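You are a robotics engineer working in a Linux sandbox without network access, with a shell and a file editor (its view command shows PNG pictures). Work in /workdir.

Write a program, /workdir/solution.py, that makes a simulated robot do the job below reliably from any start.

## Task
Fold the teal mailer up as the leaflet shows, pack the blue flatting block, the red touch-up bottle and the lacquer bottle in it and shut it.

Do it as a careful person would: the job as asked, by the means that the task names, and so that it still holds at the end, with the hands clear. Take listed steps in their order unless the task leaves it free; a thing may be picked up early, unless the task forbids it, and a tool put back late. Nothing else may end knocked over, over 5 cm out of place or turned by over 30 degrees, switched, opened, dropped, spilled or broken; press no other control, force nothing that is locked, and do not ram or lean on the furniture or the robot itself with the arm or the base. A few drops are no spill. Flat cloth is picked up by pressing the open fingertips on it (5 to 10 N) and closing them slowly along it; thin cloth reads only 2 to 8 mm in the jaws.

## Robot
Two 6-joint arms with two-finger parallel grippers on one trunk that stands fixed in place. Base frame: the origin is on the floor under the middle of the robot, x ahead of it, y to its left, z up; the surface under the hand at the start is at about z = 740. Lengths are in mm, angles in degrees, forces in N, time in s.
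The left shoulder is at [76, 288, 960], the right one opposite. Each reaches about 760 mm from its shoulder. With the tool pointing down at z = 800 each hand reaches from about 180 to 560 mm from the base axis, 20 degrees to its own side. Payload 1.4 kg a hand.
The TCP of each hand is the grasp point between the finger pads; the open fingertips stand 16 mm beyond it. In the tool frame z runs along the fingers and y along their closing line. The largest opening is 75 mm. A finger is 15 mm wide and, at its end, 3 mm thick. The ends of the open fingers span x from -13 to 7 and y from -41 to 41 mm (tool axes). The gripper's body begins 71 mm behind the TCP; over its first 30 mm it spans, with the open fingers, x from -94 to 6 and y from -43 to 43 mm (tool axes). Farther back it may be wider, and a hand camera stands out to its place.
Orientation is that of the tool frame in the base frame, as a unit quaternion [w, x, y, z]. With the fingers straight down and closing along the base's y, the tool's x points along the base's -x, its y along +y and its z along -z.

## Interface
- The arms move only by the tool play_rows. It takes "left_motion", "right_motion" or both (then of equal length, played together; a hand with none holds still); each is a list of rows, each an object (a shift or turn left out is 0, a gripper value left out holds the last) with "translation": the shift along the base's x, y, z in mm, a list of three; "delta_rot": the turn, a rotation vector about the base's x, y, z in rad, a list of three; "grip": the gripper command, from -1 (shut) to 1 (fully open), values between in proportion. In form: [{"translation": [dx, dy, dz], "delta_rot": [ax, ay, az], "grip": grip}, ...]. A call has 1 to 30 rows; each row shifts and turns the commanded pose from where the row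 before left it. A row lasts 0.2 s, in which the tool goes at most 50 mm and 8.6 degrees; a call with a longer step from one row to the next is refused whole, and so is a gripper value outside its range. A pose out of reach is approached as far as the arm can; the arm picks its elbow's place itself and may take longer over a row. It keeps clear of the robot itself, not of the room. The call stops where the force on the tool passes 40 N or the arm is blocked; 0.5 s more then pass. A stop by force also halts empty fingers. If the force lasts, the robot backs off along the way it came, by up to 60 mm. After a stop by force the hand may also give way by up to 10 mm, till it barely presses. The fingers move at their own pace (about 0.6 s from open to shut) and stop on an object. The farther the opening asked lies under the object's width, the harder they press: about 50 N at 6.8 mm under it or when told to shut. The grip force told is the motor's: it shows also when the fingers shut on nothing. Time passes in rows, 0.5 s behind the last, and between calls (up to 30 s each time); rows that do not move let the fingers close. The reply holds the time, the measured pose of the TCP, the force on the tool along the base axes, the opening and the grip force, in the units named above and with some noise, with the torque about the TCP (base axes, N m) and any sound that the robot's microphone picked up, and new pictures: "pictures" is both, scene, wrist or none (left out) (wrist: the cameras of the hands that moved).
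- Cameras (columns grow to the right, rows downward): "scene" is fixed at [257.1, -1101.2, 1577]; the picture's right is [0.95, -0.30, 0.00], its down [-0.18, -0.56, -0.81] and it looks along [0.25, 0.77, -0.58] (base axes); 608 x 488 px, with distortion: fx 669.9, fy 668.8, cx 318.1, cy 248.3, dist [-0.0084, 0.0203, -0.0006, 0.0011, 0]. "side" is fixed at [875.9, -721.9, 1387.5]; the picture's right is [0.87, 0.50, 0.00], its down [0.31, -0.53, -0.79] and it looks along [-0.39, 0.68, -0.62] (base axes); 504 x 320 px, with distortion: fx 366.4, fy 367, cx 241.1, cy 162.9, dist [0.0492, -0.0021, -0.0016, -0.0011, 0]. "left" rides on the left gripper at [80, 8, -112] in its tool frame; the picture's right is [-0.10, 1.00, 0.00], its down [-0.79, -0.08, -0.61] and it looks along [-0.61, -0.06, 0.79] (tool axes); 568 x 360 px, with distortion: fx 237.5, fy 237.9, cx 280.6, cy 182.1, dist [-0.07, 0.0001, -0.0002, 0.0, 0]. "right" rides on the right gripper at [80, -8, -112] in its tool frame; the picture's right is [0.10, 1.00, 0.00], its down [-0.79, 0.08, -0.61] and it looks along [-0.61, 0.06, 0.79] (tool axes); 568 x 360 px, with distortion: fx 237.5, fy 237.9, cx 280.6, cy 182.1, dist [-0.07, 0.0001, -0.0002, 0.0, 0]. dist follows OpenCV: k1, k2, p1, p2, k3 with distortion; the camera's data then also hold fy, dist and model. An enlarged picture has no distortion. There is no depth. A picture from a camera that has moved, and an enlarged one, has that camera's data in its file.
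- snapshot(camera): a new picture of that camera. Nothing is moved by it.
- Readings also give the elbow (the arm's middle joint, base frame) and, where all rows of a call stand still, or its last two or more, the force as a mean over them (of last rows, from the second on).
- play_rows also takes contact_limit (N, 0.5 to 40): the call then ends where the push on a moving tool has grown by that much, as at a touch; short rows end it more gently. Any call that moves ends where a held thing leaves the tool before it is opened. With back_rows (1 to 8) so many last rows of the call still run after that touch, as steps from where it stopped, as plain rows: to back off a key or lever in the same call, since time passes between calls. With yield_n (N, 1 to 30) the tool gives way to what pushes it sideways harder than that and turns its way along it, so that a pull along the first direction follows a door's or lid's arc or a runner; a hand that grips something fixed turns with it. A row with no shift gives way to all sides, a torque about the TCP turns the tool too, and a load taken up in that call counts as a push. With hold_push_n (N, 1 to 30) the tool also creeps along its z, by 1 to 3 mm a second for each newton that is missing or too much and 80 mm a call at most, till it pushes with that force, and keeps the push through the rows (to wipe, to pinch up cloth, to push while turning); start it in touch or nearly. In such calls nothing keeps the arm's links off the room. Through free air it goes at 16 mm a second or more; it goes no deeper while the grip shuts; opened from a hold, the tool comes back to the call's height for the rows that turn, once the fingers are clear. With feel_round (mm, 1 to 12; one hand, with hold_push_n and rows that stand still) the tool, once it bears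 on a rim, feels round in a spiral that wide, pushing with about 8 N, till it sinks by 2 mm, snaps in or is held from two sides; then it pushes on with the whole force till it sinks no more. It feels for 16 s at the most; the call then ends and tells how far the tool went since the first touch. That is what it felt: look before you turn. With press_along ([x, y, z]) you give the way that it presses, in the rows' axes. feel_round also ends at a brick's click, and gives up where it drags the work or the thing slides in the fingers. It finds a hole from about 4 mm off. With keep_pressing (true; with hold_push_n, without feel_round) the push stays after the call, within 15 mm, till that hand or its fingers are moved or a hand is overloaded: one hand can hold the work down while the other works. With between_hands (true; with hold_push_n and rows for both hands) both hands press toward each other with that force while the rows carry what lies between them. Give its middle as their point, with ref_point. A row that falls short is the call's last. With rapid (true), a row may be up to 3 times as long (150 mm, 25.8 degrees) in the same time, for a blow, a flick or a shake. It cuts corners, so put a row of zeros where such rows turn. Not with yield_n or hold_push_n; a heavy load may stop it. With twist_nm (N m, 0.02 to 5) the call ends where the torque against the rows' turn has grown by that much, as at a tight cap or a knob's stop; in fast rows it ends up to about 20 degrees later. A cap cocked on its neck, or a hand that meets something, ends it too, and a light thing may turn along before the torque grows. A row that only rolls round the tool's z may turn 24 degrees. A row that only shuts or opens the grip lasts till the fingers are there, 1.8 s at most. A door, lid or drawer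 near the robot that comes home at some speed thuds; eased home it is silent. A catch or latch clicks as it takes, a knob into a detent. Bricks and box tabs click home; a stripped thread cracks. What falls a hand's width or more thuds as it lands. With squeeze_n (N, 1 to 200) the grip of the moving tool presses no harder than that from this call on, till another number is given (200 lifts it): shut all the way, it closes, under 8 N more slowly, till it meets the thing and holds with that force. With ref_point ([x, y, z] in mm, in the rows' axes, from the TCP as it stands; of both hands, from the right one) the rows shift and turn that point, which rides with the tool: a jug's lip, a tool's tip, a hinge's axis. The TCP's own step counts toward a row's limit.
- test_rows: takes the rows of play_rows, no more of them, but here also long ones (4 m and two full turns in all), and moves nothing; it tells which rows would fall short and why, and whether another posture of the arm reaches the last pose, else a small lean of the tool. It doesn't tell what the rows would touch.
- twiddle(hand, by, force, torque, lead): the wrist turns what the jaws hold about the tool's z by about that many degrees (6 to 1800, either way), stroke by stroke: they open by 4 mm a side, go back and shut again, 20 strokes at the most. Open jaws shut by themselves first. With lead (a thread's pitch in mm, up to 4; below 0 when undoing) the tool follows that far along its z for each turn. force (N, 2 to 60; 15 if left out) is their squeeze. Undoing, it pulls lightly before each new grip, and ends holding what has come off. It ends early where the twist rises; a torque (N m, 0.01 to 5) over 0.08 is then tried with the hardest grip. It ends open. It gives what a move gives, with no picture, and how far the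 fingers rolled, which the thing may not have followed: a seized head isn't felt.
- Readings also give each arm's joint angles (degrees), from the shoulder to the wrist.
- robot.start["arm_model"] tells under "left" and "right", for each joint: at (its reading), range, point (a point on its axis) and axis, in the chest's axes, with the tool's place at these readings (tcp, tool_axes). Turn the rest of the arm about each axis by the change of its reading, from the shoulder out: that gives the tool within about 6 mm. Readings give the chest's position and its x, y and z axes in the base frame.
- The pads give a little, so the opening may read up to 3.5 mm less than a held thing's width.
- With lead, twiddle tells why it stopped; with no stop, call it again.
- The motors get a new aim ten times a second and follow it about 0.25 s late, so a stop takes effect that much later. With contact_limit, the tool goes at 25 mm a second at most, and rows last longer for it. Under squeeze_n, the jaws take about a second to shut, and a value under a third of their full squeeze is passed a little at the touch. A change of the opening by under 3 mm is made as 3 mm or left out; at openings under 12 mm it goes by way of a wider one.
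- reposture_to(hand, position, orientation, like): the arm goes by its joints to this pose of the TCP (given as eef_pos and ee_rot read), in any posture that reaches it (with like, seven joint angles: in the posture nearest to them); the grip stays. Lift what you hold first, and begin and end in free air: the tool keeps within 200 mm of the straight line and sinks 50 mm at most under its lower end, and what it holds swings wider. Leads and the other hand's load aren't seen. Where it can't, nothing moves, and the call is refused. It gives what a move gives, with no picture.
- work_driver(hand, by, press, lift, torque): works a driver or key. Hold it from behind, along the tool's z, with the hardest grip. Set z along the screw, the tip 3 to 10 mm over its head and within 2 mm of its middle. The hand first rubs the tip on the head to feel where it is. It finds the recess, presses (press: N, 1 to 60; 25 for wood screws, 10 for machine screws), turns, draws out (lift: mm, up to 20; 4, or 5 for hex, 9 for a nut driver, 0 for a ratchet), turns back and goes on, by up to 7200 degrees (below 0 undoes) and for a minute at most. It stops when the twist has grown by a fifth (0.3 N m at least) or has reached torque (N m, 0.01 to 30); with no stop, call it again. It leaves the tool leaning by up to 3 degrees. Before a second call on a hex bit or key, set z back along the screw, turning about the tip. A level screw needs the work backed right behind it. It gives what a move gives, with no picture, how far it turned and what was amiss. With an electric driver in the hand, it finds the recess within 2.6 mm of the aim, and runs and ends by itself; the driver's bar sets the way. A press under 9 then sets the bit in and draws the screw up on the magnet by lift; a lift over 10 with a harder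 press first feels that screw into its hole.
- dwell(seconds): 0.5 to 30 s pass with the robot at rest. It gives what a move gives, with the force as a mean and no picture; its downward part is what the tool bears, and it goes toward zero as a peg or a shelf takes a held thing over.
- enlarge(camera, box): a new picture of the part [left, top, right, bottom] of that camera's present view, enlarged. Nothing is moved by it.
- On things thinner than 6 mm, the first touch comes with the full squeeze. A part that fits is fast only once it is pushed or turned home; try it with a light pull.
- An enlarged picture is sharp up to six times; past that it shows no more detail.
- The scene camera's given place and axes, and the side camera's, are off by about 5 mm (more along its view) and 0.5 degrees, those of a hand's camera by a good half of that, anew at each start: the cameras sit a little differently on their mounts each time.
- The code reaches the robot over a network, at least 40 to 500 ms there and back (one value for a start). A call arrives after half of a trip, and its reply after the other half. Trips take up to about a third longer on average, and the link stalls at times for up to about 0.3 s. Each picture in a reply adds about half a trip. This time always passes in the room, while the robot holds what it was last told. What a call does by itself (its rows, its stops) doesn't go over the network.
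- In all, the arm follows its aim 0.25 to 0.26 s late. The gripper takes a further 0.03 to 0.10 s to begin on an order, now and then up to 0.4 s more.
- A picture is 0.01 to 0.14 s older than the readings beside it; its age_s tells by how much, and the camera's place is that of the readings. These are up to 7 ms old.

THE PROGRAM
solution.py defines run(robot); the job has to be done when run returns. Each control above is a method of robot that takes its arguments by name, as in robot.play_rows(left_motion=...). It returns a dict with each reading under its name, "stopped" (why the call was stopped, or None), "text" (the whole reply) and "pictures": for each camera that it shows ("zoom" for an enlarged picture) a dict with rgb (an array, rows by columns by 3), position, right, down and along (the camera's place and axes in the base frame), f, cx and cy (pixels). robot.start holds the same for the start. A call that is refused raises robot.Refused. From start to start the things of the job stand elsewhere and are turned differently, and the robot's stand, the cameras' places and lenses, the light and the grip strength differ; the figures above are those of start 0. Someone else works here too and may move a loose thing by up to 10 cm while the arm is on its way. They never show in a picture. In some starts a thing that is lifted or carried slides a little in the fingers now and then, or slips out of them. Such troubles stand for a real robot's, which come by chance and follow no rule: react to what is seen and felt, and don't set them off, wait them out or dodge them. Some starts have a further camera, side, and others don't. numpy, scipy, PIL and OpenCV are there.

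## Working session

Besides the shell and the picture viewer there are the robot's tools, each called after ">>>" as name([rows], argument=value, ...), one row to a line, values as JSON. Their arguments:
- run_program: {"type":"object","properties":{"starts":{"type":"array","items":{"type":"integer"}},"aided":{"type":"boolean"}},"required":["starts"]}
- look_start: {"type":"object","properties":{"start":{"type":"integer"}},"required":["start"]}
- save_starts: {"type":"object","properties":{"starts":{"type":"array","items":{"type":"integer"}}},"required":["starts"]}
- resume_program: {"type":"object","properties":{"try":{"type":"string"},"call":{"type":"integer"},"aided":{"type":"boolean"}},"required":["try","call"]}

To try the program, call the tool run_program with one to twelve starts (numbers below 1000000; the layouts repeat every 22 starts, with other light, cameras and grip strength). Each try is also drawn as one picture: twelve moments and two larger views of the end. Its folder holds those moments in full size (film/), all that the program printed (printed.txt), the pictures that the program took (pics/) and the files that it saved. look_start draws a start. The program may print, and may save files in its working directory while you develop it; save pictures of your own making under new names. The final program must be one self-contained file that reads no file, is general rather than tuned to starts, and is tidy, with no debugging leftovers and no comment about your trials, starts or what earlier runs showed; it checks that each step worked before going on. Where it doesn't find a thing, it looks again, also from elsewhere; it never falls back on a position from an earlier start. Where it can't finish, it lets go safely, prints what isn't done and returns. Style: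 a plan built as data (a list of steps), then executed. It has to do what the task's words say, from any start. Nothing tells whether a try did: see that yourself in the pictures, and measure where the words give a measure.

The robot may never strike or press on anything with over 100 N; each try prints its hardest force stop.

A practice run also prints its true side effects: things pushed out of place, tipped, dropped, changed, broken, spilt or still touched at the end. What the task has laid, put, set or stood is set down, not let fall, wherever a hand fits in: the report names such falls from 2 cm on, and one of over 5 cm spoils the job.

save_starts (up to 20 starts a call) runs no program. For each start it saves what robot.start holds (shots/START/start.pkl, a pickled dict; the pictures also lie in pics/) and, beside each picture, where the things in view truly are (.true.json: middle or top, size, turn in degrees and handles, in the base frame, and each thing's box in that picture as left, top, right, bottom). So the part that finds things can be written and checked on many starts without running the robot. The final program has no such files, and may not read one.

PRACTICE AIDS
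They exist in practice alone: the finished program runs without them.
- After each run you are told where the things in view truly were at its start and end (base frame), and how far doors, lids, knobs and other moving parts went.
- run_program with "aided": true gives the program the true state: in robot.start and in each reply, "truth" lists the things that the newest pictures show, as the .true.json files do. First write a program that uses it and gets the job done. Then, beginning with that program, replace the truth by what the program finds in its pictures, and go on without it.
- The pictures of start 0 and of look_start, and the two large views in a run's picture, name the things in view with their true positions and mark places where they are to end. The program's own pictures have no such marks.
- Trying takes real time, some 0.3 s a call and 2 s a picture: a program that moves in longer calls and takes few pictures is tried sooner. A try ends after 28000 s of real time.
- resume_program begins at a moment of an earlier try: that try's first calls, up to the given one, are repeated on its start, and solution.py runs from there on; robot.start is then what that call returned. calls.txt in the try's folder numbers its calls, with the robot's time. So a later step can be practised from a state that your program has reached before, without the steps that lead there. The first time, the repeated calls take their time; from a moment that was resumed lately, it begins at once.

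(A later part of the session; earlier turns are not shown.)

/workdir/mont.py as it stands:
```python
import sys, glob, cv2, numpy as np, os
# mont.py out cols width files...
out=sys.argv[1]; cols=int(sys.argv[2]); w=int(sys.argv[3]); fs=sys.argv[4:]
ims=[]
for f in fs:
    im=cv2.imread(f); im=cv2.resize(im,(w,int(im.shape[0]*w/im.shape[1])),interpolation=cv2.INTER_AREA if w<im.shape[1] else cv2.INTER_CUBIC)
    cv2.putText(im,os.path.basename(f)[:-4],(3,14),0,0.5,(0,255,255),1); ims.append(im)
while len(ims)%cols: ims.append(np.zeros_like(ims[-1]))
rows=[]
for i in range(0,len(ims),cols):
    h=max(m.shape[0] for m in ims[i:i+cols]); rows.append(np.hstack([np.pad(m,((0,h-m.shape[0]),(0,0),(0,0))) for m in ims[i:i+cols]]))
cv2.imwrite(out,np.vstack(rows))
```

```bash
cd /workdir; cat src/g_walls.py src/h_sides.py
```

```text
PINCH_U, PINCH_HEIGHT, PINCH_LEAN = -50, 27, 30


def pinch(rig, hand, closing=(), what="card"):
    """Shut the fingers, on the way through some poses, and check that they hold one thickness of card."""
    arm = rig.arms[hand]
    rig.play({hand: rig.line(hand, closing, 6) + [closing[-1] if closing else arm.aim] * 4}, {hand: 0})
    note("pinch", arm.gap)
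    if not 1 < arm.gap < 5:
        raise Trouble(f"the {hand} hand missed the {what}")


def draw_back(rig, hand, by=60):
    rig.shift(hand, -by * rig.arms[hand].aim[1][:, 2], step=15)


def lift_blank(rig):
    """Pressing on the overhang tips the blank up, so that the right hand gets a finger under the end of a side wall."""
    m, left = rig.mailer, rig.arms["left"]
    spot = m.at(-45, -105, CARD)
    R = tool(leaning(TOWARD_ROBOT, np.clip((228 - spot[0]) / 1.8, 0, 33)), m.v, -m.u)
    side = tool(leaning(-m.u, 62), UP, -m.v)

    def under(u, gap, height=7):
        return tip_at(m.at(u, 12, height), side, lower_tip(side, gap))

    rig.move("right", under(250, 44, 70), under(240, 44, 15), gap=44)
    press_on(rig, "left", vec(rig.edge + 14, spot[1], spot[2]), R, 5)
    level = left.tip()[2]
    rig.move("left", tip_at(vec(rig.edge + 14, spot[1], level + 14), R), tip_at(vec(*spot[:2], level + 14), R), push=NO_PUSH, step=12)
    settle(rig, "left", spot, (1, 1, 0))
    rig.shift("left", -14 * UP, step=4)
    settle(rig, "left", vec(0, 0, level - 0.3 * (rig.edge - left.tip()[0])), (0, 0, 1), within=1.2, tries=5, step=3)
    note("seesaw", level, left.tip(), rig.edge, left.force)
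    rig.move("right", under(236, 44), step=5)
    settle(rig, "right", m.at(236, 12, 7), offset=lower_tip(side, 44))
    rig.move("right", under(195, 44), step=8)
    pinch(rig, "right", [under(195, 3, 10)], "side wall")
    rig.shift("left", -14 * R[:, 2], step=5)
    draw_back(rig, "left", 110)
    rest(rig, "left")
    to = Mailer.lying(min(425, rig.edge + 182), 0, -95)
    pitch = turn(-to.u, 18)
    R = to.R @ m.R.T @ side
    rig.move("right", tip_at(to.at(190, 12, 22), R), tip_at(to.at(190, 12, 40), pitch @ R), step=15, swing=4)
    rig.known.suppose({"x": (to["x"], 8), "y": (0, 8), "z": (TABLE + 22, 8), "tilt x": (-15 * to.u[0], 4), "tilt y": (15, 4), "yaw": (to["yaw"], 4),
                       "back": (8, 4), "lid": (7, 4), "right outer": (8, 5), "right top": (10, 5), "right inner": (10, 5),
                       "left outer": (0, 4), "front": (0, 2)})
    rig.move("left", watching(left, to.at(-20, -40, 30), 300, 20, 60))
    rig.look("left", "scene", tries=40)


def wall_pose(m, crease, wall):
    """The pose that pinches the front wall, given a point on its crease and its angle from the bench."""
    level = unit([*m.v[:2], 0])
    up = unit(np.cross(np.cross(m.u, -level * cos(wall) + UP * sin(wall)), m.u))
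    return tip_at(crease + PINCH_HEIGHT * up, tool(-up * cos(PINCH_LEAN) + m.u * sin(PINCH_LEAN), np.cross(up, m.u), -m.u))


def take_front(rig):
    m = rig.mailer
    tip = m.on("front", PINCH_U, -49 - PINCH_HEIGHT)
    R = wall_pose(m, tip, 47)[1]
    rig.move("left", tip_at(tip - 60 * R[:, 2] + 40 * UP, R), tip_at(tip - 60 * R[:, 2], R), gap=64)
    rig.move("left", tip_at(tip, R), step=12)
    pinch(rig, "left", what="front wall")
    rig.grip("right", 40)
    draw_back(rig, "right", 28)
    rig.move("right", tip_at(m.on("right inner", 245, 12) + 110 * UP, tool(leaning(-m.u, 35), m.v + UP, -m.u)))


def swung(m, floor, wall, lift=0):
    """The pose that holds the front wall, with the floor raised about the back crease. Both angles from the bench."""
    return wall_pose(m, m.at(PINCH_U, 49 - 98 * cos(floor), CARD / 2 + 98 * sin(floor) + lift), wall)


def work_place(rig):
    """Where the box is made: on the bench, and within both hands' reach up to the top of its lid."""
    beyond = max(0, rig.edge - 324)
    return Mailer.lying(394 + beyond, -8 - beyond, -91)


def fold_back(rig):
    """Crease the back wall: it stays on the bench while the floor is swung over it by the front wall."""
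    m, arm = Mailer.lying(342, -5, -77), rig.arms["left"]
    rig.move("left", swung(m, 22, 55), step=15, swing=4)
    press_on(rig, "right", m.at(50, 180, CARD), tool(leaning(-m.u + 0.2 * m.v, 35), m.v, -m.u), 14)
    peek(rig, "scene", half=300)
    for floor, wall in ((40, 58), (65, 72), (90, 88), (120, 104)):
        along = -m.v * cos(floor) + UP * sin(floor)
        rig.move("left", swung(m, floor, wall), step=9, swing=5, push=3 * np.cross(along, m.u) - 2.5 * along)
    peek(rig, "scene", "right", half=300)
    rig.move("left", swung(m, 100, 92, 2), swung(m, 80, 78, 2), swung(m, 65, 66, 2), step=12, push=NO_PUSH)
    lift_off(rig, "right", 20)
    rig.shift("right", 110 * m.u + 15 * m.v + 110 * UP)
    rest(rig, "right")
    m = work_place(rig)
    rig.move("left", swung(m, 45, 50, 18), swung(m, 15, 45, 8), swung(m, 0, 55), swung(m, 0, 104), step=15)
    rig.move("left", swung(m, 0, 54), step=15)
    rig.grip("left", 24)
    draw_back(rig, "left", 70)
    rig.known.suppose({key: (0, 0) for key in Mailer.KEYS})
    rig.known.suppose({"x": (m["x"], 8), "y": (m["y"], 8), "z": (TABLE, 0), "yaw": (m["yaw"], 3), "front": (48, 8), "back": (55, 8), "lid": (0, 4)})
    survey(rig)


def survey(rig, *hands, tries=30):
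    """Draw the hands back to where their cameras see the whole mailer, and look."""
    hands = hands or HANDS
    poses = {hand: watching(rig.arms[hand], rig.mailer.at(-45 * OUTWARD[hand], 0, 45), 330, 5, 15, 19) for hand in hands}
    rig.play({hand: rig.line(hand, [pose]) for hand, pose in poses.items()})
    for hand in hands:
        rig.recover(hand)
    rig.look(*hands, "scene", tries=tries)


def check(rig, crease, least, most):
    if not least < rig.mailer[crease] < most:
        raise Trouble(f"the {crease} stands at {rig.mailer[crease]:.0f} degrees")
    rig.known.expect(crease, None, min(3, rig.known.spread(crease)))


def moved(rig, by=5, **creases):
    """The mailer may have slid, and these creases, unless locked, are thought to rest at (angle, spread)."""
    rig.known.loosen(["x", "y"], by)
    rig.known.loosen(["yaw"], by / 2)
    guesses = {key.replace("_", " "): guess for key, guess in creases.items()}
    rig.known.suppose({key: guess for key, guess in guesses.items() if key not in rig.locked})


def fold_front(rig):
    """Push the front wall well past upright, so that it springs back to about upright.

    The right hand goes on holding the floor down, since the lid's weight could now tip the blank over.
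    """
    m = rig.mailer

    def along(angle):
        return UP * sin(angle) - m.v * cos(angle)

    def against(angle, radius=47):
        point = m.at(-5, -49, CARD / 2) + radius * along(angle) - 4 * along(angle + 90)
        return tip_at(point, tool(leaning(m.v + 0.3 * m.u, np.interp(angle, (70, 148), (35, 50))), m.v, -m.u))

    first = m["front"]
    if first > 74 or m["back"] > 65:
        return
    start = against(first - 27, 62)
    press_on(rig, "right", m.at(50, 24, CARD), tool(leaning(-m.u, 40), m.v, m.u), 20, hover=90)
    rig.move("left", (start[0] + 70 * UP - 30 * m.u, start[1]), start, gap=0)
    rig.move("left", against(first - 5), step=8)
    sweep(rig, "left", against, lambda angle: along(angle + 90), np.linspace(first + 18, 146, 6), 4)
    note(m.local(rig.arms["left"].tip()), rig.arms["left"].force, m.local(rig.arms["right"].tip())), peek(rig, "scene")
    rig.wait(25)
    rig.move("left", against(135), against(110), against(80), against(55, 70), step=12, push=NO_PUSH)
    rig.shift("left", 90 * UP - 70 * m.u)
    moved(rig, 3, front=(82, 6))


def press_back(rig):
    """Draw the standing lid forward and press on the back wall, so that it is bent well past upright too."""
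    m, arm = rig.mailer, rig.arms["right"]

    def behind(angle, radius=None, off=6):
        radius = radius or np.interp(angle, (120, 135, 148), (135, 100, 58))
        return steepest(arm, m.at(15, 49 + radius * cos(angle) + off * sin(angle), radius * sin(angle) - off * cos(angle)))

    first = m["back"] + m["lid"] * 2 / 3
    press_on(rig, "left", m.at(-178, 10, CARD), tool(leaning(m.u, 40), m.v, -m.u), 12)
    if arm.push.any():
        lift_off(rig, "right", 100)
    rig.move("right", behind(100, 255), behind(80, 255), behind(first, 250, 25), gap=0)
    rig.move("right", behind(first, 240, 45), behind(first, 180, 45), step=15)
    rig.move("right", *[behind(angle, 180, 25) for angle in np.arange(first + 10, 80, 12)], behind(90, 180), behind(105, 165), behind(120), step=12)
    sweep(rig, "right", behind, lambda angle: -UP, (132, 142, 149, 153), 4, 20)
    note(m.local(arm.tip()), m.local(behind(153)[0] + behind(153)[1] @ TIP), arm.force), peek(rig, "scene", "left")
    rig.wait(25)
    rig.move("right", behind(135, 75), behind(120), behind(105, 165), behind(90, 185), behind(78, 190, 35), step=10, push=NO_PUSH)
    rig.move("right", behind(78, 250, 25))
    lift_off(rig, "left", 100)
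    moved(rig, 3, back=(86, 6), lid=(0, 5))
    rig.move("right", behind(115, 260))
    survey(rig)


def hold_pose(m, hand):
    """The pose that pinches the upright front wall from the hand's own side, its wrist well out of the other's way."""
    inward = m.u * OUTWARD[hand]
    return tip_at(m.at(-26 * OUTWARD[hand], -49, 37), tool(leaning(inward, 47), m.v, -inward))


def hold_front(rig, hand):
    """Pinch the front wall and bear down on it. A box that has strayed is drawn back to its place."""
    if rig.holder == hand:
        return
    let_go(rig)
    m, place = rig.mailer, work_place(rig)
    p, R = hold_pose(m, hand)
    out = -m.v * 35 * cos(m["front"])
    rig.move(hand, (p + out + 75 * UP, R), gap=40, squeeze_n=200)
    rig.move(hand, (p + out, R), step=12)
    settle(rig, hand, p + out, offset=np.zeros(3))
    pinch(rig, hand, [(p, R)], "front wall")
    rig.holder = hand
    strayed = np.linalg.norm(m.p - place.p) > 20 or abs(wrap(m["yaw"] - place["yaw"])) > 9
    if strayed:
        rig.move(hand, hold_pose(place, hand), step=6, swing=2)
        rig.known.suppose({key: (place[key], 5) for key in ("x", "y", "yaw")})
    rig.bear(hand, -10 * UP)
    moved(rig, 3, front=(90, 2))
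    if strayed:
        survey(rig, OTHER[hand])


def let_go(rig):
    hand, rig.holder = rig.holder, None
    if hand:
        rig.bear(hand, NO_PUSH, 3)
        rig.grip(hand, 36)
        rig.shift(hand, 75 * UP, step=15)
        moved(rig, 2, front=(None, 4))
        survey(rig)


def fold_ear(rig, hand, wall):
    m, name, s, t = rig.mailer, f"{hand} {wall} ear", -OUTWARD[hand], 1 if wall == "back" else -1
    hinge, arm = m.at(82.4 * s, t * (49 + 20 * cos(m[wall])), 15), rig.arms[hand]

    def along(angle):
        return s * m.u * cos(angle) - t * m.v * sin(angle)

    def against(angle, radius=33, off=4):
        R = tool(leaning(-s * m.u + m.v * (wall == "back") * angle / 450, 40), m.v, UP) @ turn(UP, -22 * s)
        return tip_at(hinge + radius * along(angle) - off * along(angle + 90), R)

    p, R = against(0, 33, 24)
    rig.move(hand, (p + 70 * s * m.u + 110 * UP - 90 * m.v * (wall == "back"), R), (p + 60 * s * m.u + 15 * UP, R), gap=0)
    rig.move(hand, (p, R), step=15)
    settle(rig, hand, p, offset=np.zeros(3), within=3)
    sweep(rig, hand, against, lambda angle: along(angle + 90), np.linspace(25, 145, 6), 2, 16)
    note(m.local(arm.tip()), m.local(against(145)[0] + against(145)[1] @ TIP), m.local(rig.arms[OTHER[hand]].tip())), peek(rig, hand)
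    rig.wait(15)
    rig.move(hand, against(120), against(90), against(55, 36), step=10, push=NO_PUSH)
    rig.shift(hand, 60 * s * m.u + 60 * UP)
    moved(rig, 3, **{name: (80, 10), wall: (None, 4)})
    survey(rig, hand)
def right_back(rig, hand):
    """Nudge the back wall upright by the lid's wing."""
    m, out = rig.mailer, -OUTWARD[hand] * rig.mailer.u
    if rig.locked:
        return
    R = tool(leaning(-out + 0.2 * m.v, 50), m.v, UP) @ turn(UP, 30 * OUTWARD[hand])

    def at(u, v):
        return tip_at(m.at(0, v, 118) + u * out, R)

    rig.move(hand, at(175, 0), at(165, 105), at(112, 105), gap=0)
    rig.move(hand, at(112, 36), step=10)
    rig.move(hand, at(112, 75), step=6)
    rig.move(hand, at(175, 75), at(215, 0))
    moved(rig, 1, back=(85, 4))


def close_side(rig, hand):
    """Raise the outer wall, then roll the inner wall down over the ears till its tab is in the floor."""
    m, arm, holder = rig.mailer, rig.arms[hand], OTHER[hand]
    inward = OUTWARD[hand] * m.u
    foot = m.at(0, -8) - 87.2 * inward

    def upper_tip(across, height, lean, gap):
        R = turn(np.cross(inward, UP), lean) @ tool(leaning(m.v, 28), m.u, -m.v)
        return tip_at(foot + across * inward + height * UP, R, CORNER + vec(0, np.sign(R[:, 1] @ inward) * gap / 2, 0))

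    level = rig.arms[holder].aim
    roll, pivot = turn(np.cross(UP, inward), 7), m.p + 86 * inward
    rig.move(hand, upper_tip(-165, 90, 45, 0), upper_tip(-155, 25, 56, 0), gap=0)
    rig.move(holder, (pivot + roll @ (level[0] - pivot), roll @ level[1]), push=NO_PUSH, step=4, swing=2)
    rig.move(hand, upper_tip(-150, 9, 56, 0), step=6)
    settle(rig, hand, foot - 150 * inward + 9 * UP, offset=CORNER, within=3)
    rig.move(hand, upper_tip(-114, 9, 56, 0), upper_tip(-105, 32, 56, 0), step=8)
    rig.move(holder, level, push=-10 * UP, step=3, swing=2)
    rig.move(hand, *[upper_tip(-102 * cos(angle) - 3, 102 * sin(angle), 56, 0) for angle in range(30, 91, 15)], step=12)
    peek(rig, holder, "scene")
    stages = [(-3, 100, 56, 0), (-3, 99, 56, 25), (-2, 98, 56, 50), (17, 96, 54, 50), (31, 86, 50, 49), (38, 70, 36, 46),
              (38, 53, 20, 40), (35, 36, 10, 36), (32, 12, -5, 36)]
    steps = np.vstack([np.linspace(a, b, 5)[1:] for a, b in zip(stages, stages[1:])])
    rig.play({hand: [upper_tip(*step) for step in steps]}, {hand: steps[:, 3]})
    note(m.local(arm.tip(CORNER)), arm.gap), peek(rig, holder)
    clicks = rig.clicks
    rig.play({hand: [upper_tip(across, 20, -7, across + 6) for across in (20, 15, 10, 10, 10)]}, {hand: 0}, squeeze_n=12)
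    for harder in (15, 20, 28, 40):
        if arm.gap > 14:
            rig.grip(hand, 0, squeeze_n=harder)
    note(m.local(arm.tip(CORNER)), arm.gap), peek(rig, holder)
    for squeeze in (10, 16, 22, 10, 16, 26):
        rig.grip(hand, 17)
        rig.move(hand, upper_tip(11, 30, -2, 17), step=8)
        rig.grip(hand, 0, squeeze_n=squeeze)
        height = arm.tip()[2]
        note("sq", squeeze, m.local(arm.tip(CORNER)), arm.gap, rig.robot.last[hand + "_grip_force"], arm.force)
        for push in range(8, 41, 8):
            rig.move(hand, upper_tip(8, 20, -2, 10), step=3, push=-push * UP)
            note("   ", push, m.local(arm.tip(CORNER)), arm.gap, arm.force)
            if rig.clicks > clicks or rig.stopped or arm.tip()[2] < height - 9:
                break
        peek(rig, holder)
        rig.bear(hand, NO_PUSH, 3)
        if rig.clicks > clicks:
            break
    slid = (arm.tip() - m.at(-82.4 * OUTWARD[hand], 0)) @ m.u * m.u
    rig.known.suppose({"x": (m["x"] + slid[0], 3), "y": (m["y"] + slid[1], 3)})
    rig.grip(hand, 30, squeeze_n=200)
    rig.shift(hand, 65 * UP - 10 * m.v, step=15)
    if rig.clicks == clicks:
        moved(rig, 3, **{f"{hand} {name}": (50, 10) for name in ("outer", "top", "inner")})
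        raise Trouble(f"the {hand} wall's tab would not click into the floor")
    square = [f"{hand} {name}" for name in ("outer", "top", "inner", "front ear", "back ear")]
    square += ["front", "back"] * bool(rig.locked)
    moved(rig, 3, **{"back": (88, 2), **dict.fromkeys(square, (90, 0))})
    rig.locked.update(square)
    survey(rig, hand)


def seat_side(rig, hand):
    """Press on top of a side wall, so that its tab goes right home."""
    m, arm = rig.mailer, rig.arms[hand]
    top, inward = m.at(-80 * OUTWARD[hand], -3, 68), OUTWARD[hand] * m.u
    R = tool(leaning(m.v, 11), m.v, -inward)
    stand_by(rig, OTHER[hand])
    rig.move(hand, tip_at(top + 40 * UP, R), tip_at(top + 12 * UP, R), gap=0)
    settle(rig, hand, top + 10 * UP, within=1.5)
    rig.shift(hand, -10 * UP, step=4)
    rig.bear(hand, 3 * inward - 22 * UP, 12)
    note(m.local(arm.tip()), arm.force), peek(rig, OTHER[hand])
    rig.bear(hand, NO_PUSH)
    lift_off(rig, hand, 60)
    moved(rig, 3)
    survey(rig)
```

```bash
cd /workdir; cat src/i_lid.py src/k_plan.py src/z_dev.py
```

```text
def stand_by(rig, hand):
    """Watch the box from the side, out of the other hand's way."""
    rig.move(hand, watching(rig.arms[hand], rig.mailer.at(-50 * OUTWARD[hand], 25, 70), 410, 15, 0))


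def fold_wing(rig, hand):
    """The push begins low down and far out on the wing, where its own crease gives before the lid's does."""
    m, s, arm, name = rig.mailer, -OUTWARD[hand], rig.arms[hand], f"{hand} wing"
    deepest = 158 if m[name] < 60 else 166

    def along(angle):
        return s * m.u * cos(angle) - m.v * sin(angle)

    def against(angle, off=4):
        R = tool(leaning(-s * m.u + m.v * (0.1 + angle / 400), 50), m.v, UP) @ turn(UP, -25 * s)
        radius, height = (np.interp(angle, (50, 100), ends) for ends in ((46, 41), (105, 117)))
        return tip_at(m.at(74.4 * s, 49, height) + radius * along(angle) - off * along(angle + 90), R)

    p, R = against(0, 26)
    rig.move(hand, (p + 80 * s * m.u + 30 * UP - 90 * m.v, R), (p + 60 * s * m.u, R), gap=0)
    rig.move(hand, (p, R), step=15)
    settle(rig, hand, p, offset=np.zeros(3), within=3)
    sweep(rig, hand, against, lambda angle: along(angle + 90), np.linspace(25, deepest, 6), 2, 16)
    note(m.local(arm.tip()), m.local(against(deepest)[0] + against(deepest)[1] @ TIP)), peek(rig, hand, "scene")
    rig.wait(15)
    rig.move(hand, against(130), against(95), against(55), step=10, push=NO_PUSH)
    rig.shift(hand, 60 * s * m.u + 40 * UP - 30 * m.v)
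    moved(rig, 3, **{name: (93, 10)}, lid=(0, 5))
    survey(rig, hand)


def forward(m, angle):
    """The direction that is tipped so far from upright toward the box's front."""
    return UP * cos(angle) - m.v * sin(angle)


def along_lid(m, lid, radius=94.6):
    return m.at(-8, 49, 66.5) + radius * forward(m, lid)


def fold_tuck(rig):
    """Pinch the tuck flap and tip it forward, bearing down on the lid so that the box stays put."""
    m, arm = rig.mailer, rig.arms["right"]

    def holding(angle, lid, radius=22):
        up = forward(m, angle)
        return tip_at(along_lid(m, lid) + radius * up, tool(-up * cos(23) - m.u * sin(23), np.cross(up, m.u), m.u))

    lid = m["lid"]
    stand_by(rig, "left")
    rig.move("right", holding(30, lid, 110), holding(8, lid, 75), gap=50)
    rig.move("right", holding(4, lid), step=12)
    settle(rig, "right", holding(4, lid)[0], offset=np.zeros(3), within=3)
    pinch(rig, "right", what="tuck flap")
    rig.move("right", holding(8, lid + 4), step=2, push=-5 * UP)
    rig.move("right", *[holding(angle, lid + 3) for angle in range(24, 85, 12)], step=8, swing=5)
    note(m.local(arm.tip()), arm.force), peek(rig, "scene")
    rig.wait(20)
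    rig.move("right", holding(65, lid + 2), holding(48, lid), step=8, swing=6, push=NO_PUSH)
    rig.grip("right", 30)
    rig.move("right", holding(48, lid, 100), step=15)
    moved(rig, 5, tuck=(45, 8), lid=(0, 5))
    survey(rig, "right")


def spanning(m, tips):
    """The right hand's pose and opening that put its fingertips at two points."""
    closing = unit(tips[0] - tips[1])
    R = tool(np.cross(m.u, closing) * cos(25) - m.u * sin(25), closing, m.u)
    return tip_at(tips.mean(0), R, CORNER), np.linalg.norm(tips[0] - tips[1])


def straddle(rig, stages):
    """Lower the open right hand to the first pair of fingertip places, then take it through the others."""
    m = rig.mailer
    (p, R), gap = spanning(m, stages[0])
    rig.move("right", (p + 42 * UP - 60 * m.v + 70 * m.u, R), (p + 42 * UP + 30 * m.u, R), (p + 30 * UP, R), gap=gap)
    settle(rig, "right", p + 22 * UP, offset=np.zeros(3))
    trace(rig, "right", [[spanning(m, tips) for tips in np.linspace(a, b, 5)[1:]]
                         for a, b in zip([stages[0] + 22 * UP, *stages], stages)])


BEHIND_BOX = [(-170, 0, 110, -0.1), (-150, 78, 60, -0.05), (-60, 78, 35, 0.05), (-10, 70, 28, 0.14)]


def behind_box(m, u, v, w, round_by):
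    return tip_at(m.at(u, v, w), tool(leaning(m.u - round_by * m.v, 50), UP + 0.1 * m.v, -m.v), CORNER)


def back_up(rig):
    """Stand the left hand's fingertips behind the back wall, so that the box cannot slide away."""
    m = rig.mailer
    rig.move("left", *[behind_box(m, *place) for place in BEHIND_BOX], gap=0)
    settle(rig, "left", m.at(-10, 62, 28), offset=CORNER)
    rig.shift("left", -12 * m.v, step=3)
    note(m.local(rig.arms["left"].tip(CORNER)))
    moved(rig, 3)
    rig.look("right", "scene")


def shut_lid(rig):
    """Straddle the tuck's crease, which bends the flap right in, and bring the lid down like that."""
    m = rig.mailer

    def on_tuck(lid, tuck, radius):
        return along_lid(m, lid) + radius * forward(m, lid + tuck) + 1.5 * forward(m, lid + tuck - 90)

    def on_lid(lid, radius=56):
        return along_lid(m, lid, radius) - 1.5 * forward(m, lid + 90)

    def level(near):
        return near, near + (53 - m.local(near)[1]) * m.v

    stages = [level(on_tuck(m["lid"] - 2, m["tuck"], 40)), level(on_tuck(2, 72, 42)), (on_tuck(8, 97, 45), on_lid(8, 84))]
    stages += [(on_tuck(lid, tuck, near), on_lid(lid, far)) for lid, tuck, near, far in (
        (22, 110, 46, 68), (37, 115, 46, 60), (50, 118, 46, 57), (60, 118, 40, 56), (70, 112, 28, 56))]
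    stages += [(m.at(-8, v, w), on_lid(lid)) for lid, v, w in ((78, -56, 74), (85, -68, 72), (91, -72, 68))]
    straddle(rig, np.array(stages))
    rig.bear("right", -8 * UP)
    rig.wait(20)
    lift_off(rig, "right", 60)
    rig.move("left", *[behind_box(m, *place) for place in BEHIND_BOX[::-1]], step=15)
    moved(rig, 5, lid=(88, 6), tuck=(90, 3), left_wing=(90, 2), right_wing=(90, 2))
    survey(rig)
    peek(rig, "scene")



# ---------------------------------------------------------------- the plan

def make_plan():
    """Stages as (what it achieves, steps). A stage whose steps run into trouble is begun again."""
    plan = [
        ("find the blank and the things to pack", [(find_blank,), (calibrate,), (find_bench_edge,), (find_things,)]),
        ("turn the blank to face the robot", [(clear_bench,), (turn_blank,), (calibrate,), (find_bench_edge,), (clear_bench,)]),
        ("crease the front and back walls", [(turn_blank,), (overhang_front,), (lift_blank,), (take_front,), (fold_back,),
                                             (check, "back", 22, 100), (check, "front", 22, 100)]),
        ("fold the front and back walls up", [(fold_front,), (press_back,), (check, "back", 72, 100), (check, "front", 60, 100)])]
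    plan += [(f"fold the {hand} {wall} ear in",
              [(hold_front, OTHER[hand]), (fold_ear, hand, wall), (check, f"{hand} {wall} ear", 72, 120)])
             for hand in HANDS for wall in ("front", "back")]
    for hand in HANDS[::-1]:
        plan += [(f"fold the {hand} side wall up and lock it", [(hold_front, OTHER[hand]), (right_back, hand), (close_side, hand)]),
                 (f"press the {hand} side wall home", [(let_go,), (seat_side, hand)])]
    plan += [(f"pack the {thing.name}", [(pack, thing.colour)]) for thing in make_things()]
    plan += [(f"fold the {hand} wing in", [(hold_front, OTHER[hand]), (fold_wing, hand), (check, f"{hand} wing", 87, 112)])
             for hand in HANDS]
    plan += [("fold the tuck flap in", [(let_go,), (fold_tuck,), (check, "tuck", 30, 70)]),
             ("shut the lid", [(back_up,), (shut_lid,), (check, "lid", 80, 115)])]
    return plan


def back_off(rig):
    """Let go of whatever is held and draw both hands clear."""
    for hand, arm in rig.arms.items():
        rig.bear(hand, NO_PUSH, 3)
        rig.grip(hand, min(75, arm.gap + 30), squeeze_n=200)
        if hand == rig.holder:
            rig.shift(hand, 75 * UP, step=15)
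        elif arm.tip()[2] < TABLE + 200:
            draw_back(rig, hand, 70)
            rig.shift(hand, vec(0, 80 * OUTWARD[hand], 30))
        rest(rig, hand)
    rig.holder = None


def achieve(rig, goal, steps, attempts=3):
    for attempt in range(attempts):
        try:
            if attempt and rig.edge:
                moved(rig, 12, front=(None, 7), back=(None, 7))
                survey(rig, tries=60)
            for step, *arguments in steps:
                step(rig, *arguments)
            return True
        except (Trouble, rig.robot.Refused) as trouble:
            print(f"Could not {goal}: {trouble}")
            back_off(rig)
    return False


def run(robot):
    rig, plan = Rig(robot), make_plan()
    for index, (goal, steps) in enumerate(plan):
        if not achieve(rig, goal, steps):
            print("Not done: " + "; ".join(goal for goal, _ in plan[index:]))
            return
    rest(rig)
    print("The mailer is folded, packed and shut.")
# ---------------------------------------------------------------- DEV ONLY
import os, pickle, traceback
np.set_printoptions(precision=1, suppress=True, linewidth=220, legacy='1.25')
_log = open('log.txt', 'w'); TRUTH = {}
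def _fmt(x):
    if isinstance(x, (float, np.floating)): return '%.2f' % x if abs(x) < 2 else '%.1f' % x
    if isinstance(x, (list, tuple)): return '[' + ' '.join(_fmt(y) for y in x) + ']'
    if isinstance(x, dict): return '{' + ' '.join(f'{k}:{_fmt(v)}' for k, v in x.items()) + '}'
    return ' '.join(str(x).split())
def note(*a): print(*[_fmt(x) for x in a], file=_log, flush=True)
def _short(n):
    n = n[12:].replace(' wall top', ' top').replace(' wall', '').replace('lid wing', 'wing').replace(' flap', ''); return n
class Spy:
    def __init__(s, robot, n=0): s.r = robot; s.n = n; s.start = robot.start; s.Refused = robot.Refused; s.fresh = {}; s.note(robot.start)
    def note(s, r):
        for l in r.get('text', '').split('\n'):
            if l and not l.startswith(('time', 'left_', 'right_', 'chest', 'left joints allow', 'right joints allow', 'taken', 'mean')) and 'times; it has' not in l and 'stops so far' not in l: note('  #', s.n, l[:260])
        for t in r.get('truth') or []:
            if isinstance(t, dict) and ('bottle' in t['name'] or 'block' in t['name']) and t['name'] in TRUTH and np.linalg.norm(np.subtract(t['centre'], TRUTH[t['name']]['centre'])) > 4: note('  ! moved', s.n, t['name'][:7], TRUTH[t['name']]['centre'], t['centre'], t['tilt'])
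            if isinstance(t, dict): TRUTH[t['name']] = s.fresh[t['name']] = t
    def __getattr__(s, name):
        def call(**k):
            s.n += 1
            try: r = getattr(s.r, name)(**k)
            except s.Refused as e: note('  # REFUSED', s.n, str(e)[:260]); raise
            s.note(r); s.last = r; return r
        return call
def truth_of(n):
    t = TRUTH.get(n); return 'T%s y%s t%s' % ([round(x) for x in t['centre']], t['yaw'], t['tilt']) if t else ''
def keep(rig, v):
    _save(rig, v, False); pickle.dump(dict(image=v.image.astype(np.uint8), p=v.p, R=v.R, f=v.f, c=v.centre, dist=v.dist, truth=dict(rig.robot.fresh)), open('i%03d.pkl' % rig.robot.n, 'wb'))
def _abbr(n): return ''.join(w[0] for w in n.split()).upper() if ' ' in n else n
def truth_line(rig):
    f = rig.robot.fresh; m = f.get('teal mailer')
    return ('%s y%s t%s ' % (m['centre'], m['yaw'], m['tilt']) if m else '') + ' '.join('%s=%.*f' % (_abbr(_short(n)), FINE, t['now']) for n, t in sorted(f.items()) if 'now' in t and abs(t['now']) > 1.5 and (not ONLY or _abbr(_short(n)) in ONLY))
def _save(rig, v, overlay):
    k = 1.0 if v.size[0] > 560 else 1.2
    im = cv2.resize(v.image[..., ::-1].clip(0, 255).astype(np.uint8), None, fx=k, fy=k)
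    if overlay:
        e = expected_edges(rig.mailer.frames(), v); d, ok = find_edges(v, e, 3)
        for p, o in zip(e['pixel'], ok): cv2.circle(im, (round(k * p[0]), round(k * p[1])), 1, (0, 255, 255) if o else (0, 0, 255), -1)
    cv2.imwrite('v%03d_%s.jpg' % (rig.robot.n, v.name), im)
def _keep(rig, views, before=None):
    arms = rig.arms
    pickle.dump(dict(views=views, x=before or (rig.known.x, rig.known.cov), truth=dict(rig.robot.fresh), arms=arms), open('k%03d.pkl' % rig.robot.n, 'wb'))
def peek(rig, *cams, half=230.):
    rig.robot.fresh = {}
    for c in cams: _save(rig, rig.picture(c, rig.mailer.at(0, 20, 50), half), False)
    note('   peek', rig.robot.n, truth_line(rig))
_look = Rig.look
_vinit = View.__init__
def _dev_vinit(s, name, picture, arm=None): _vinit(s, name, picture, arm); s.raw = picture if arm or picture['f'] > 700 else None
View.__init__ = _dev_vinit
def _dev_look(rig, *cams, **k):
    before = (rig.known.x.copy(), rig.known.cov.copy())
    rig.robot.fresh = {}; views = _look(rig, *cams, **k); m = rig.mailer
    if getattr(rig, 'loud', 0) and abs(m['back']) > 20: pickle.dump(dict(pics=[v.raw for v in views], q=[getattr(v, 'q', None) for v in views], tool=[getattr(v, 'tool_R', None) for v in views], names=cams, x=before, truth=dict(rig.robot.fresh), k=k), open('k%03d.pkl' % rig.robot.n, 'wb'))
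    if getattr(rig, 'loud', 0) and not rig.known.cov[0, 0]:
        for v in views: _save(rig, v, True)
        note('   look', rig.robot.n, rig.shares, m.state[:6], ' '.join('%s=%.0f' % (_abbr(n), m[n]) for n in CREASES if abs(m[n]) > 1.5), '| true', truth_line(rig))
    return views
Rig.look = _dev_look
_trace = open('trace.txt', 'w'); _take = Rig.take
def _dev_take(rig, reply):
    r = _take(rig, reply); m = rig.mailer
    print(rig.robot.n, traceback.extract_stack()[-4].name, ' | '.join('%s tip%s aim%s g%.0f F%s' % (h[0], _fmt(m.local(a.tip()).round().astype(int)), _fmt(m.local(a.aim[0] + a.aim[1] @ TIP).round().astype(int)), a.gap, _fmt((a.force @ m.R).round().astype(int))) for h, a in rig.arms.items()), file=_trace, flush=True)
    return r
Rig.take = _dev_take
def _dump(rig, name):
    r, rig.robot = rig.robot, None
    import copyreg, io
    class P(pickle.Pickler):
        def reducer_override(s, o):
            if type(o) in (Rig, Arm, Estimate, View, Mailer, Thing): return (object.__new__, (object,)) if 0 else (dict, (), None, None, iter([('__cls__', type(o).__name__)] + list(vars(o).items())))
            return NotImplemented
    P(open(name, 'wb')).dump((rig, r.n, TRUTH)); rig.robot = r
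def _revive(o, seen):
    if id(o) in seen: return seen[id(o)]
    if isinstance(o, dict):
        if '__cls__' in o:
            x = seen[id(o)] = object.__new__(globals()[o['__cls__']]); vars(x).update({k: _revive(v, seen) for k, v in o.items() if k != '__cls__'}); return x
        x = seen[id(o)] = {}; x.update({k: _revive(v, seen) for k, v in o.items()}); return x
    if isinstance(o, list): return [_revive(v, seen) for v in o]
    return o
def run(robot):
    first = 0
    if RESUME:
        first = RESUME[1]; d, n, t = pickle.load(open('../%s/ck%d.pkl' % (RESUME[0] if '_' in RESUME[0] else RESUME[0] + '_' + os.getcwd().split('_')[-1], first), 'rb')); rig = _revive(d, {}); TRUTH.update(t); rig.robot = Spy(robot, n); vars(rig).setdefault('locked', set()); [vars(a).setdefault('push', np.zeros(3)) for a in rig.arms.values()]
    else: rig = Rig(Spy(robot))
    plan = make_plan(); rig.loud = 1
    def logged(step):
        def call(rig, *a):
            if step is not check: note('--', step.__name__, a, rig.robot.n)
            try: step(rig, *a)
            except Exception as e: note('FAILED', rig.robot.n, [f.name for f in traceback.extract_tb(e.__traceback__)][1:], repr(e), '' if isinstance(e, Trouble) else traceback.format_exc()[-400:]); raise
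        return call
    try:
        for i, (goal, steps) in list(enumerate(plan))[first:LAST]:
            note('== step', i, goal, 'call', rig.robot.n); _dump(rig, 'ck%d.pkl' % i)
            if not achieve(rig, goal, [(logged(f), *a) for f, *a in steps], ATTEMPTS): return
        if LAST is None: rest(rig)
        note('== end', i + 1, 'call', rig.robot.n); _dump(rig, 'ck%d.pkl' % (i + 1))
    except Exception as e: note('CRASH', traceback.format_exc()[-500:])
```

```bash
cd /workdir; grep -n "== " runs/071_start0/log.txt; awk '$1>=420 && $1<=455' runs/071_start0/trace.txt | cut -c1-220 | head -50; ls runs/071_start0 | grep -E "v4[2-5]"
```

```text
1:== step 0 find the blank and the things to pack call 0
14:== step 1 turn the blank to face the robot call 46
58:== step 2 crease the front and back walls call 178
74:== step 3 fold the front and back walls up call 241
82:== step 4 fold the left front ear in call 288
89:== step 5 fold the left back ear in call 309
95:== step 6 fold the right front ear in call 325
103:== step 7 fold the right back ear in call 353
109:== step 8 fold the right side wall up and lock it call 371
123:== step 9 press the right side wall home call 402
130:== step 10 fold the left side wall up and lock it call 422
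420 _dev_look l tip[-103 -85 202] aim[-100 -83 202] g36 F[-1 -1 0] | r tip[121 -67 200] aim[119 -67 202] g0 F[-1 2 1]
421 _dev_look l tip[-103 -85 202] aim[-100 -83 202] g36 F[-1 -1 0] | r tip[121 -67 200] aim[119 -67 202] g0 F[-1 2 1]
422 _dev_look l tip[-103 -85 202] aim[-100 -83 202] g36 F[-1 -1 0] | r tip[121 -67 200] aim[119 -67 202] g0 F[-1 2 1]
423 hold_front l tip[-104 -85 203] aim[-101 -83 202] g36 F[ 0 -1 0] | r tip[ 28 -50 113] aim[ 26 -50 112] g40 F[1 0 1]
424 hold_front l tip[-104 -85 203] aim[-101 -83 202] g36 F[-1 0 -1] | r tip[ 28 -50 38] aim[ 26 -50 37] g40 F[-1 0 1]
425 shift l tip[-104 -85 203] aim[-101 -83 202] g36 F[-1 -1 0] | r tip[ 27 -51 36] aim[ 24 -50 36] g40 F[ 1 -1 0]
426 hold_front l tip[-104 -85 203] aim[-101 -83 202] g36 F[0 0 0] | r tip[ 28 -50 37] aim[ 26 -49 37] g2 F[0 0 0]
427 hold_front l tip[-104 -85 203] aim[-101 -83 202] g36 F[ 1 -1 0] | r tip[ 30 -51 34] aim[ 26 -49 37] g2 F[0 0 8]
428 close_side l tip[-244 -5 27] aim[-244 -4 26] g0 F[ 1 -2 1] | r tip[ 30 -52 34] aim[ 26 -49 37] g2 F[ 0 -1 8]
429 close_side l tip[-243 -5 27] aim[-244 -4 26] g0 F[ 0 -1 1] | r tip[ 32 -51 43] aim[ 31 -49 44] g2 F[0 0 0]
430 close_side l tip[-241 -3 14] aim[-239 -4 10] g0 F[-1 0 0] | r tip[ 33 -50 43] aim[ 31 -49 44] g2 F[-1 0 0]
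431 shift l tip[-238 -3 10] aim[-237 -4 7] g0 F[ 0 -1 1] | r tip[ 33 -50 43] aim[ 31 -49 44] g2 F[ 0 0 -1]
432 close_side l tip[-198 -3 32] aim[-194 -4 33] g0 F[-2 1 -1] | r tip[ 33 -50 43] aim[ 31 -49 44] g2 F[0 0 0]
433 close_side l tip[-198 -3 31] aim[-194 -4 33] g0 F[-1 0 -1] | r tip[ 32 -53 34] aim[ 26 -49 37] g2 F[0 0 5]
434 close_side l tip[-95 -3 101] aim[-92 -4 103] g0 F[0 0 0] | r tip[ 32 -52 34] aim[ 26 -49 37] g2 F[ 1 0 10]
435 close_side l tip[-95 -3 101] aim[-92 -4 103] g0 F[0 0 0] | r tip[ 32 -52 34] aim[ 26 -49 37] g2 F[ 1 0 10]
436 close_side l tip[-95 -3 101] aim[-92 -4 103] g0 F[0 0 0] | r tip[ 32 -52 34] aim[ 26 -49 37] g2 F[ 1 0 10]
437 call l tip[-75 27 55] aim[-73 -4 16] g36 F[-7 -1 8] | r tip[ 34 -47 34] aim[ 26 -49 37] g3 F[ 0 -1 9]
438 call l tip[-70 36 53] aim[-73 -4 16] g36 F[-9 -3 10] | r tip[ 37 -42 34] aim[ 26 -49 37] g3 F[ 1 -1 9]
439 close_side l tip[-70 36 53] aim[-73 -4 16] g36 F[-9 -3 10] | r tip[ 37 -42 34] aim[ 26 -49 37] g3 F[ 1 -1 9]
440 call l tip[-64 35 55] aim[-85 -4 23] g17 F[-6 0 6] | r tip[ 37 -43 34] aim[ 26 -49 37] g3 F[ 5 -1 12]
441 close_side l tip[-64 35 55] aim[-85 -4 23] g16 F[-6 0 8] | r tip[ 37 -43 34] aim[ 26 -49 37] g3 F[ 3 -1 10]
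442 close_side l tip[-64 35 55] aim[-85 -4 23] g16 F[-5 0 8] | r tip[ 37 -43 34] aim[ 26 -49 37] g3 F[ 3 -2 11]
443 close_side l tip[-64 35 55] aim[-85 -4 23] g16 F[-6 -1 8] | r tip[ 37 -43 34] aim[ 26 -49 37] g3 F[ 3 -1 12]
444 close_side l tip[-64 35 55] aim[-85 -4 23] g15 F[-8 -1 10] | r tip[ 37 -43 34] aim[ 26 -49 37] g3 F[ 3 -2 12]
445 close_side l tip[-64 35 55] aim[-85 -4 23] g15 F[-8 -1 10] | r tip[ 37 -43 34] aim[ 26 -49 37] g3 F[ 3 -2 12]
446 close_side l tip[-67 27 53] aim[-85 -4 23] g17 F[0 1 4] | r tip[ 37 -44 34] aim[ 26 -49 37] g2 F[ 2 0 11]
447 close_side l tip[-70 21 51] aim[-85 -4 33] g17 F[2 3 2] | r tip[ 37 -44 34] aim[ 26 -49 37] g2 F[ 3 -1 14]
448 close_side l tip[-70 20 50] aim[-85 -4 33] g16 F[0 1 2] | r tip[ 37 -45 34] aim[ 26 -49 37] g2 F[ 3 0 12]
449 close_side l tip[-70 17 46] aim[-84 -4 23] g16 F[ 1 -1 12] | r tip[ 37 -45 34] aim[ 26 -49 37] g2 F[ 1 0 10]
450 close_side l tip[-68 15 42] aim[-84 -4 23] g17 F[ 2 0 19] | r tip[ 37 -45 34] aim[ 26 -49 37] g2 F[ 2 1 10]
451 close_side l tip[-66 22 46] aim[-84 -4 23] g18 F[0 1 0] | r tip[ 36 -40 37] aim[ 26 -49 37] g2 F[1 0 0]
452 close_side l tip[-66 22 46] aim[-66 22 46] g18 F[0 1 0] | r tip[ 36 -40 37] aim[ 26 -49 37] g2 F[1 0 0]
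453 close_side l tip[-66 22 46] aim[-66 22 46] g18 F[-1 0 1] | r tip[ 36 -41 37] aim[ 26 -49 37] g2 F[1 0 0]
454 close_side l tip[-66 21 45] aim[-66 22 46] g18 F[-2 0 3] | r tip[ 36 -40 36] aim[ 26 -49 37] g2 F[0 1 1]
455 close_side l tip[-68 19 44] aim[-85 -4 33] g18 F[1 3 5] | r tip[ 36 -41 36] aim[ 26 -49 37] g2 F[1 1 0]
v422_left.jpg
v422_right.jpg
v422_scene.jpg
v435_right.jpg
v436_scene.jpg
v439_right.jpg
v445_right.jpg
v452_right.jpg
v459_right.jpg
```

```bash
cd /workdir/runs/071_start0; python ../../mont.py ../../m.jpg 3 560 v422_left.jpg v422_scene.jpg v435_right.jpg v436_scene.jpg v439_right.jpg v445_right.jpg; cd ../..; W=300 ./sh 071_start0 "== step 8" 40
```

```text
== step 8 fold the right side wall up and lock it call 371
-- hold_front [left] 371
-- right_back [right] 371
-- close_side [right] 375
peek 384 [415, -8] y-98 back=86 front=90 RI=6 RO=76 RT=6
[62.7 0.2 21.8] 37.1
peek 387 [415, -8] y-98 back=86 front=90 RI=54 RT=99
[73.3 -1.5 23.4] 9.6
peek 391 [415, -9] y-99 back=86 front=90 RI=108 RT=72
# 393 heard: click
sq 10 [73.9 -7.9 29.3] 9.3 5.9 [ 0.1 2.3 -0.4]
 8 [74.2 -9.4 24.5] 9.6 [-0.1 2.9 6.9]
peek 396 [414, -10] y-99 back=88 front=90 RI=100 RT=80
look 402 [0.56 0.32] [406.6 -2.1 -98.1] front=88 back=88 lid=3 LFE=80 | true [414, -10] y-99 back=88 front=90 RI=98 RT=81
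== step 9 press the right side wall home call 402
-- let_go [] 402
look 409 [0.72 0.77 0.34] [405.7 -5. -97.3] front=88 back=88 lid=4 LFE=80 | true [414, -11] y-99 front=90 RI=98 RT=81
-- seat_side [right] 409
[76. -5.2 64.8] [-0.2 -2.8 22.8]
peek 415 [414, -11] y-99 back=89 front=90
look 422 [0.73 0.68 0.45] [405.6 -6.3 -97.3] front=88 back=88 lid=3 LFE=81 | true [414, -11] y-99 front=90
== step 10 fold the left side wall up and lock it call 422
-- hold_front [right] 422
pinch 2.3
-- right_back [left] 427
-- close_side [left] 427
peek 436 [416, -14] y-99 front=91 LI=5 LO=83 LT=6
[-68.7 32. 50.6] 36.0
peek 439 [430, -29] y-107 front=91 LI=60 LT=98
[-63.3 31. 52.4] 15.4
peek 445 [428, -28] y-106 front=91 LI=63 LT=98
sq 10 [-70.1 16.3 47.3] 16.2 8.9 [1.5 0.1 2.3]
 8 [-69.5 12.9 43.4] 16.2 [-1.2 -0.5 12.4]
 16 [-68. 10.6 39.5] 16.8 [ 0.1 -1.8 18.6]
# 451 stopped in row 1 (left hand): the arm was blocked
 24 [-66. 18.2 43.5] 17.7 [0.6 0.3 0.3]
peek 452 [427, -25] y-102 front=90 LI=64 LT=97
sq 16 [-68.3 14.8 41. ] 17.7 12.9 [1.6 0. 4.2]
 8 [-66.6 11.8 37.2] 17.7 [-1. 0.5 17. ]
 16 [-67.5 7.7 31.3] 18 [ 0.5 -0.4 22.9]
peek 459 [426, -24] y-101 front=90 LI=63 LT=98
```

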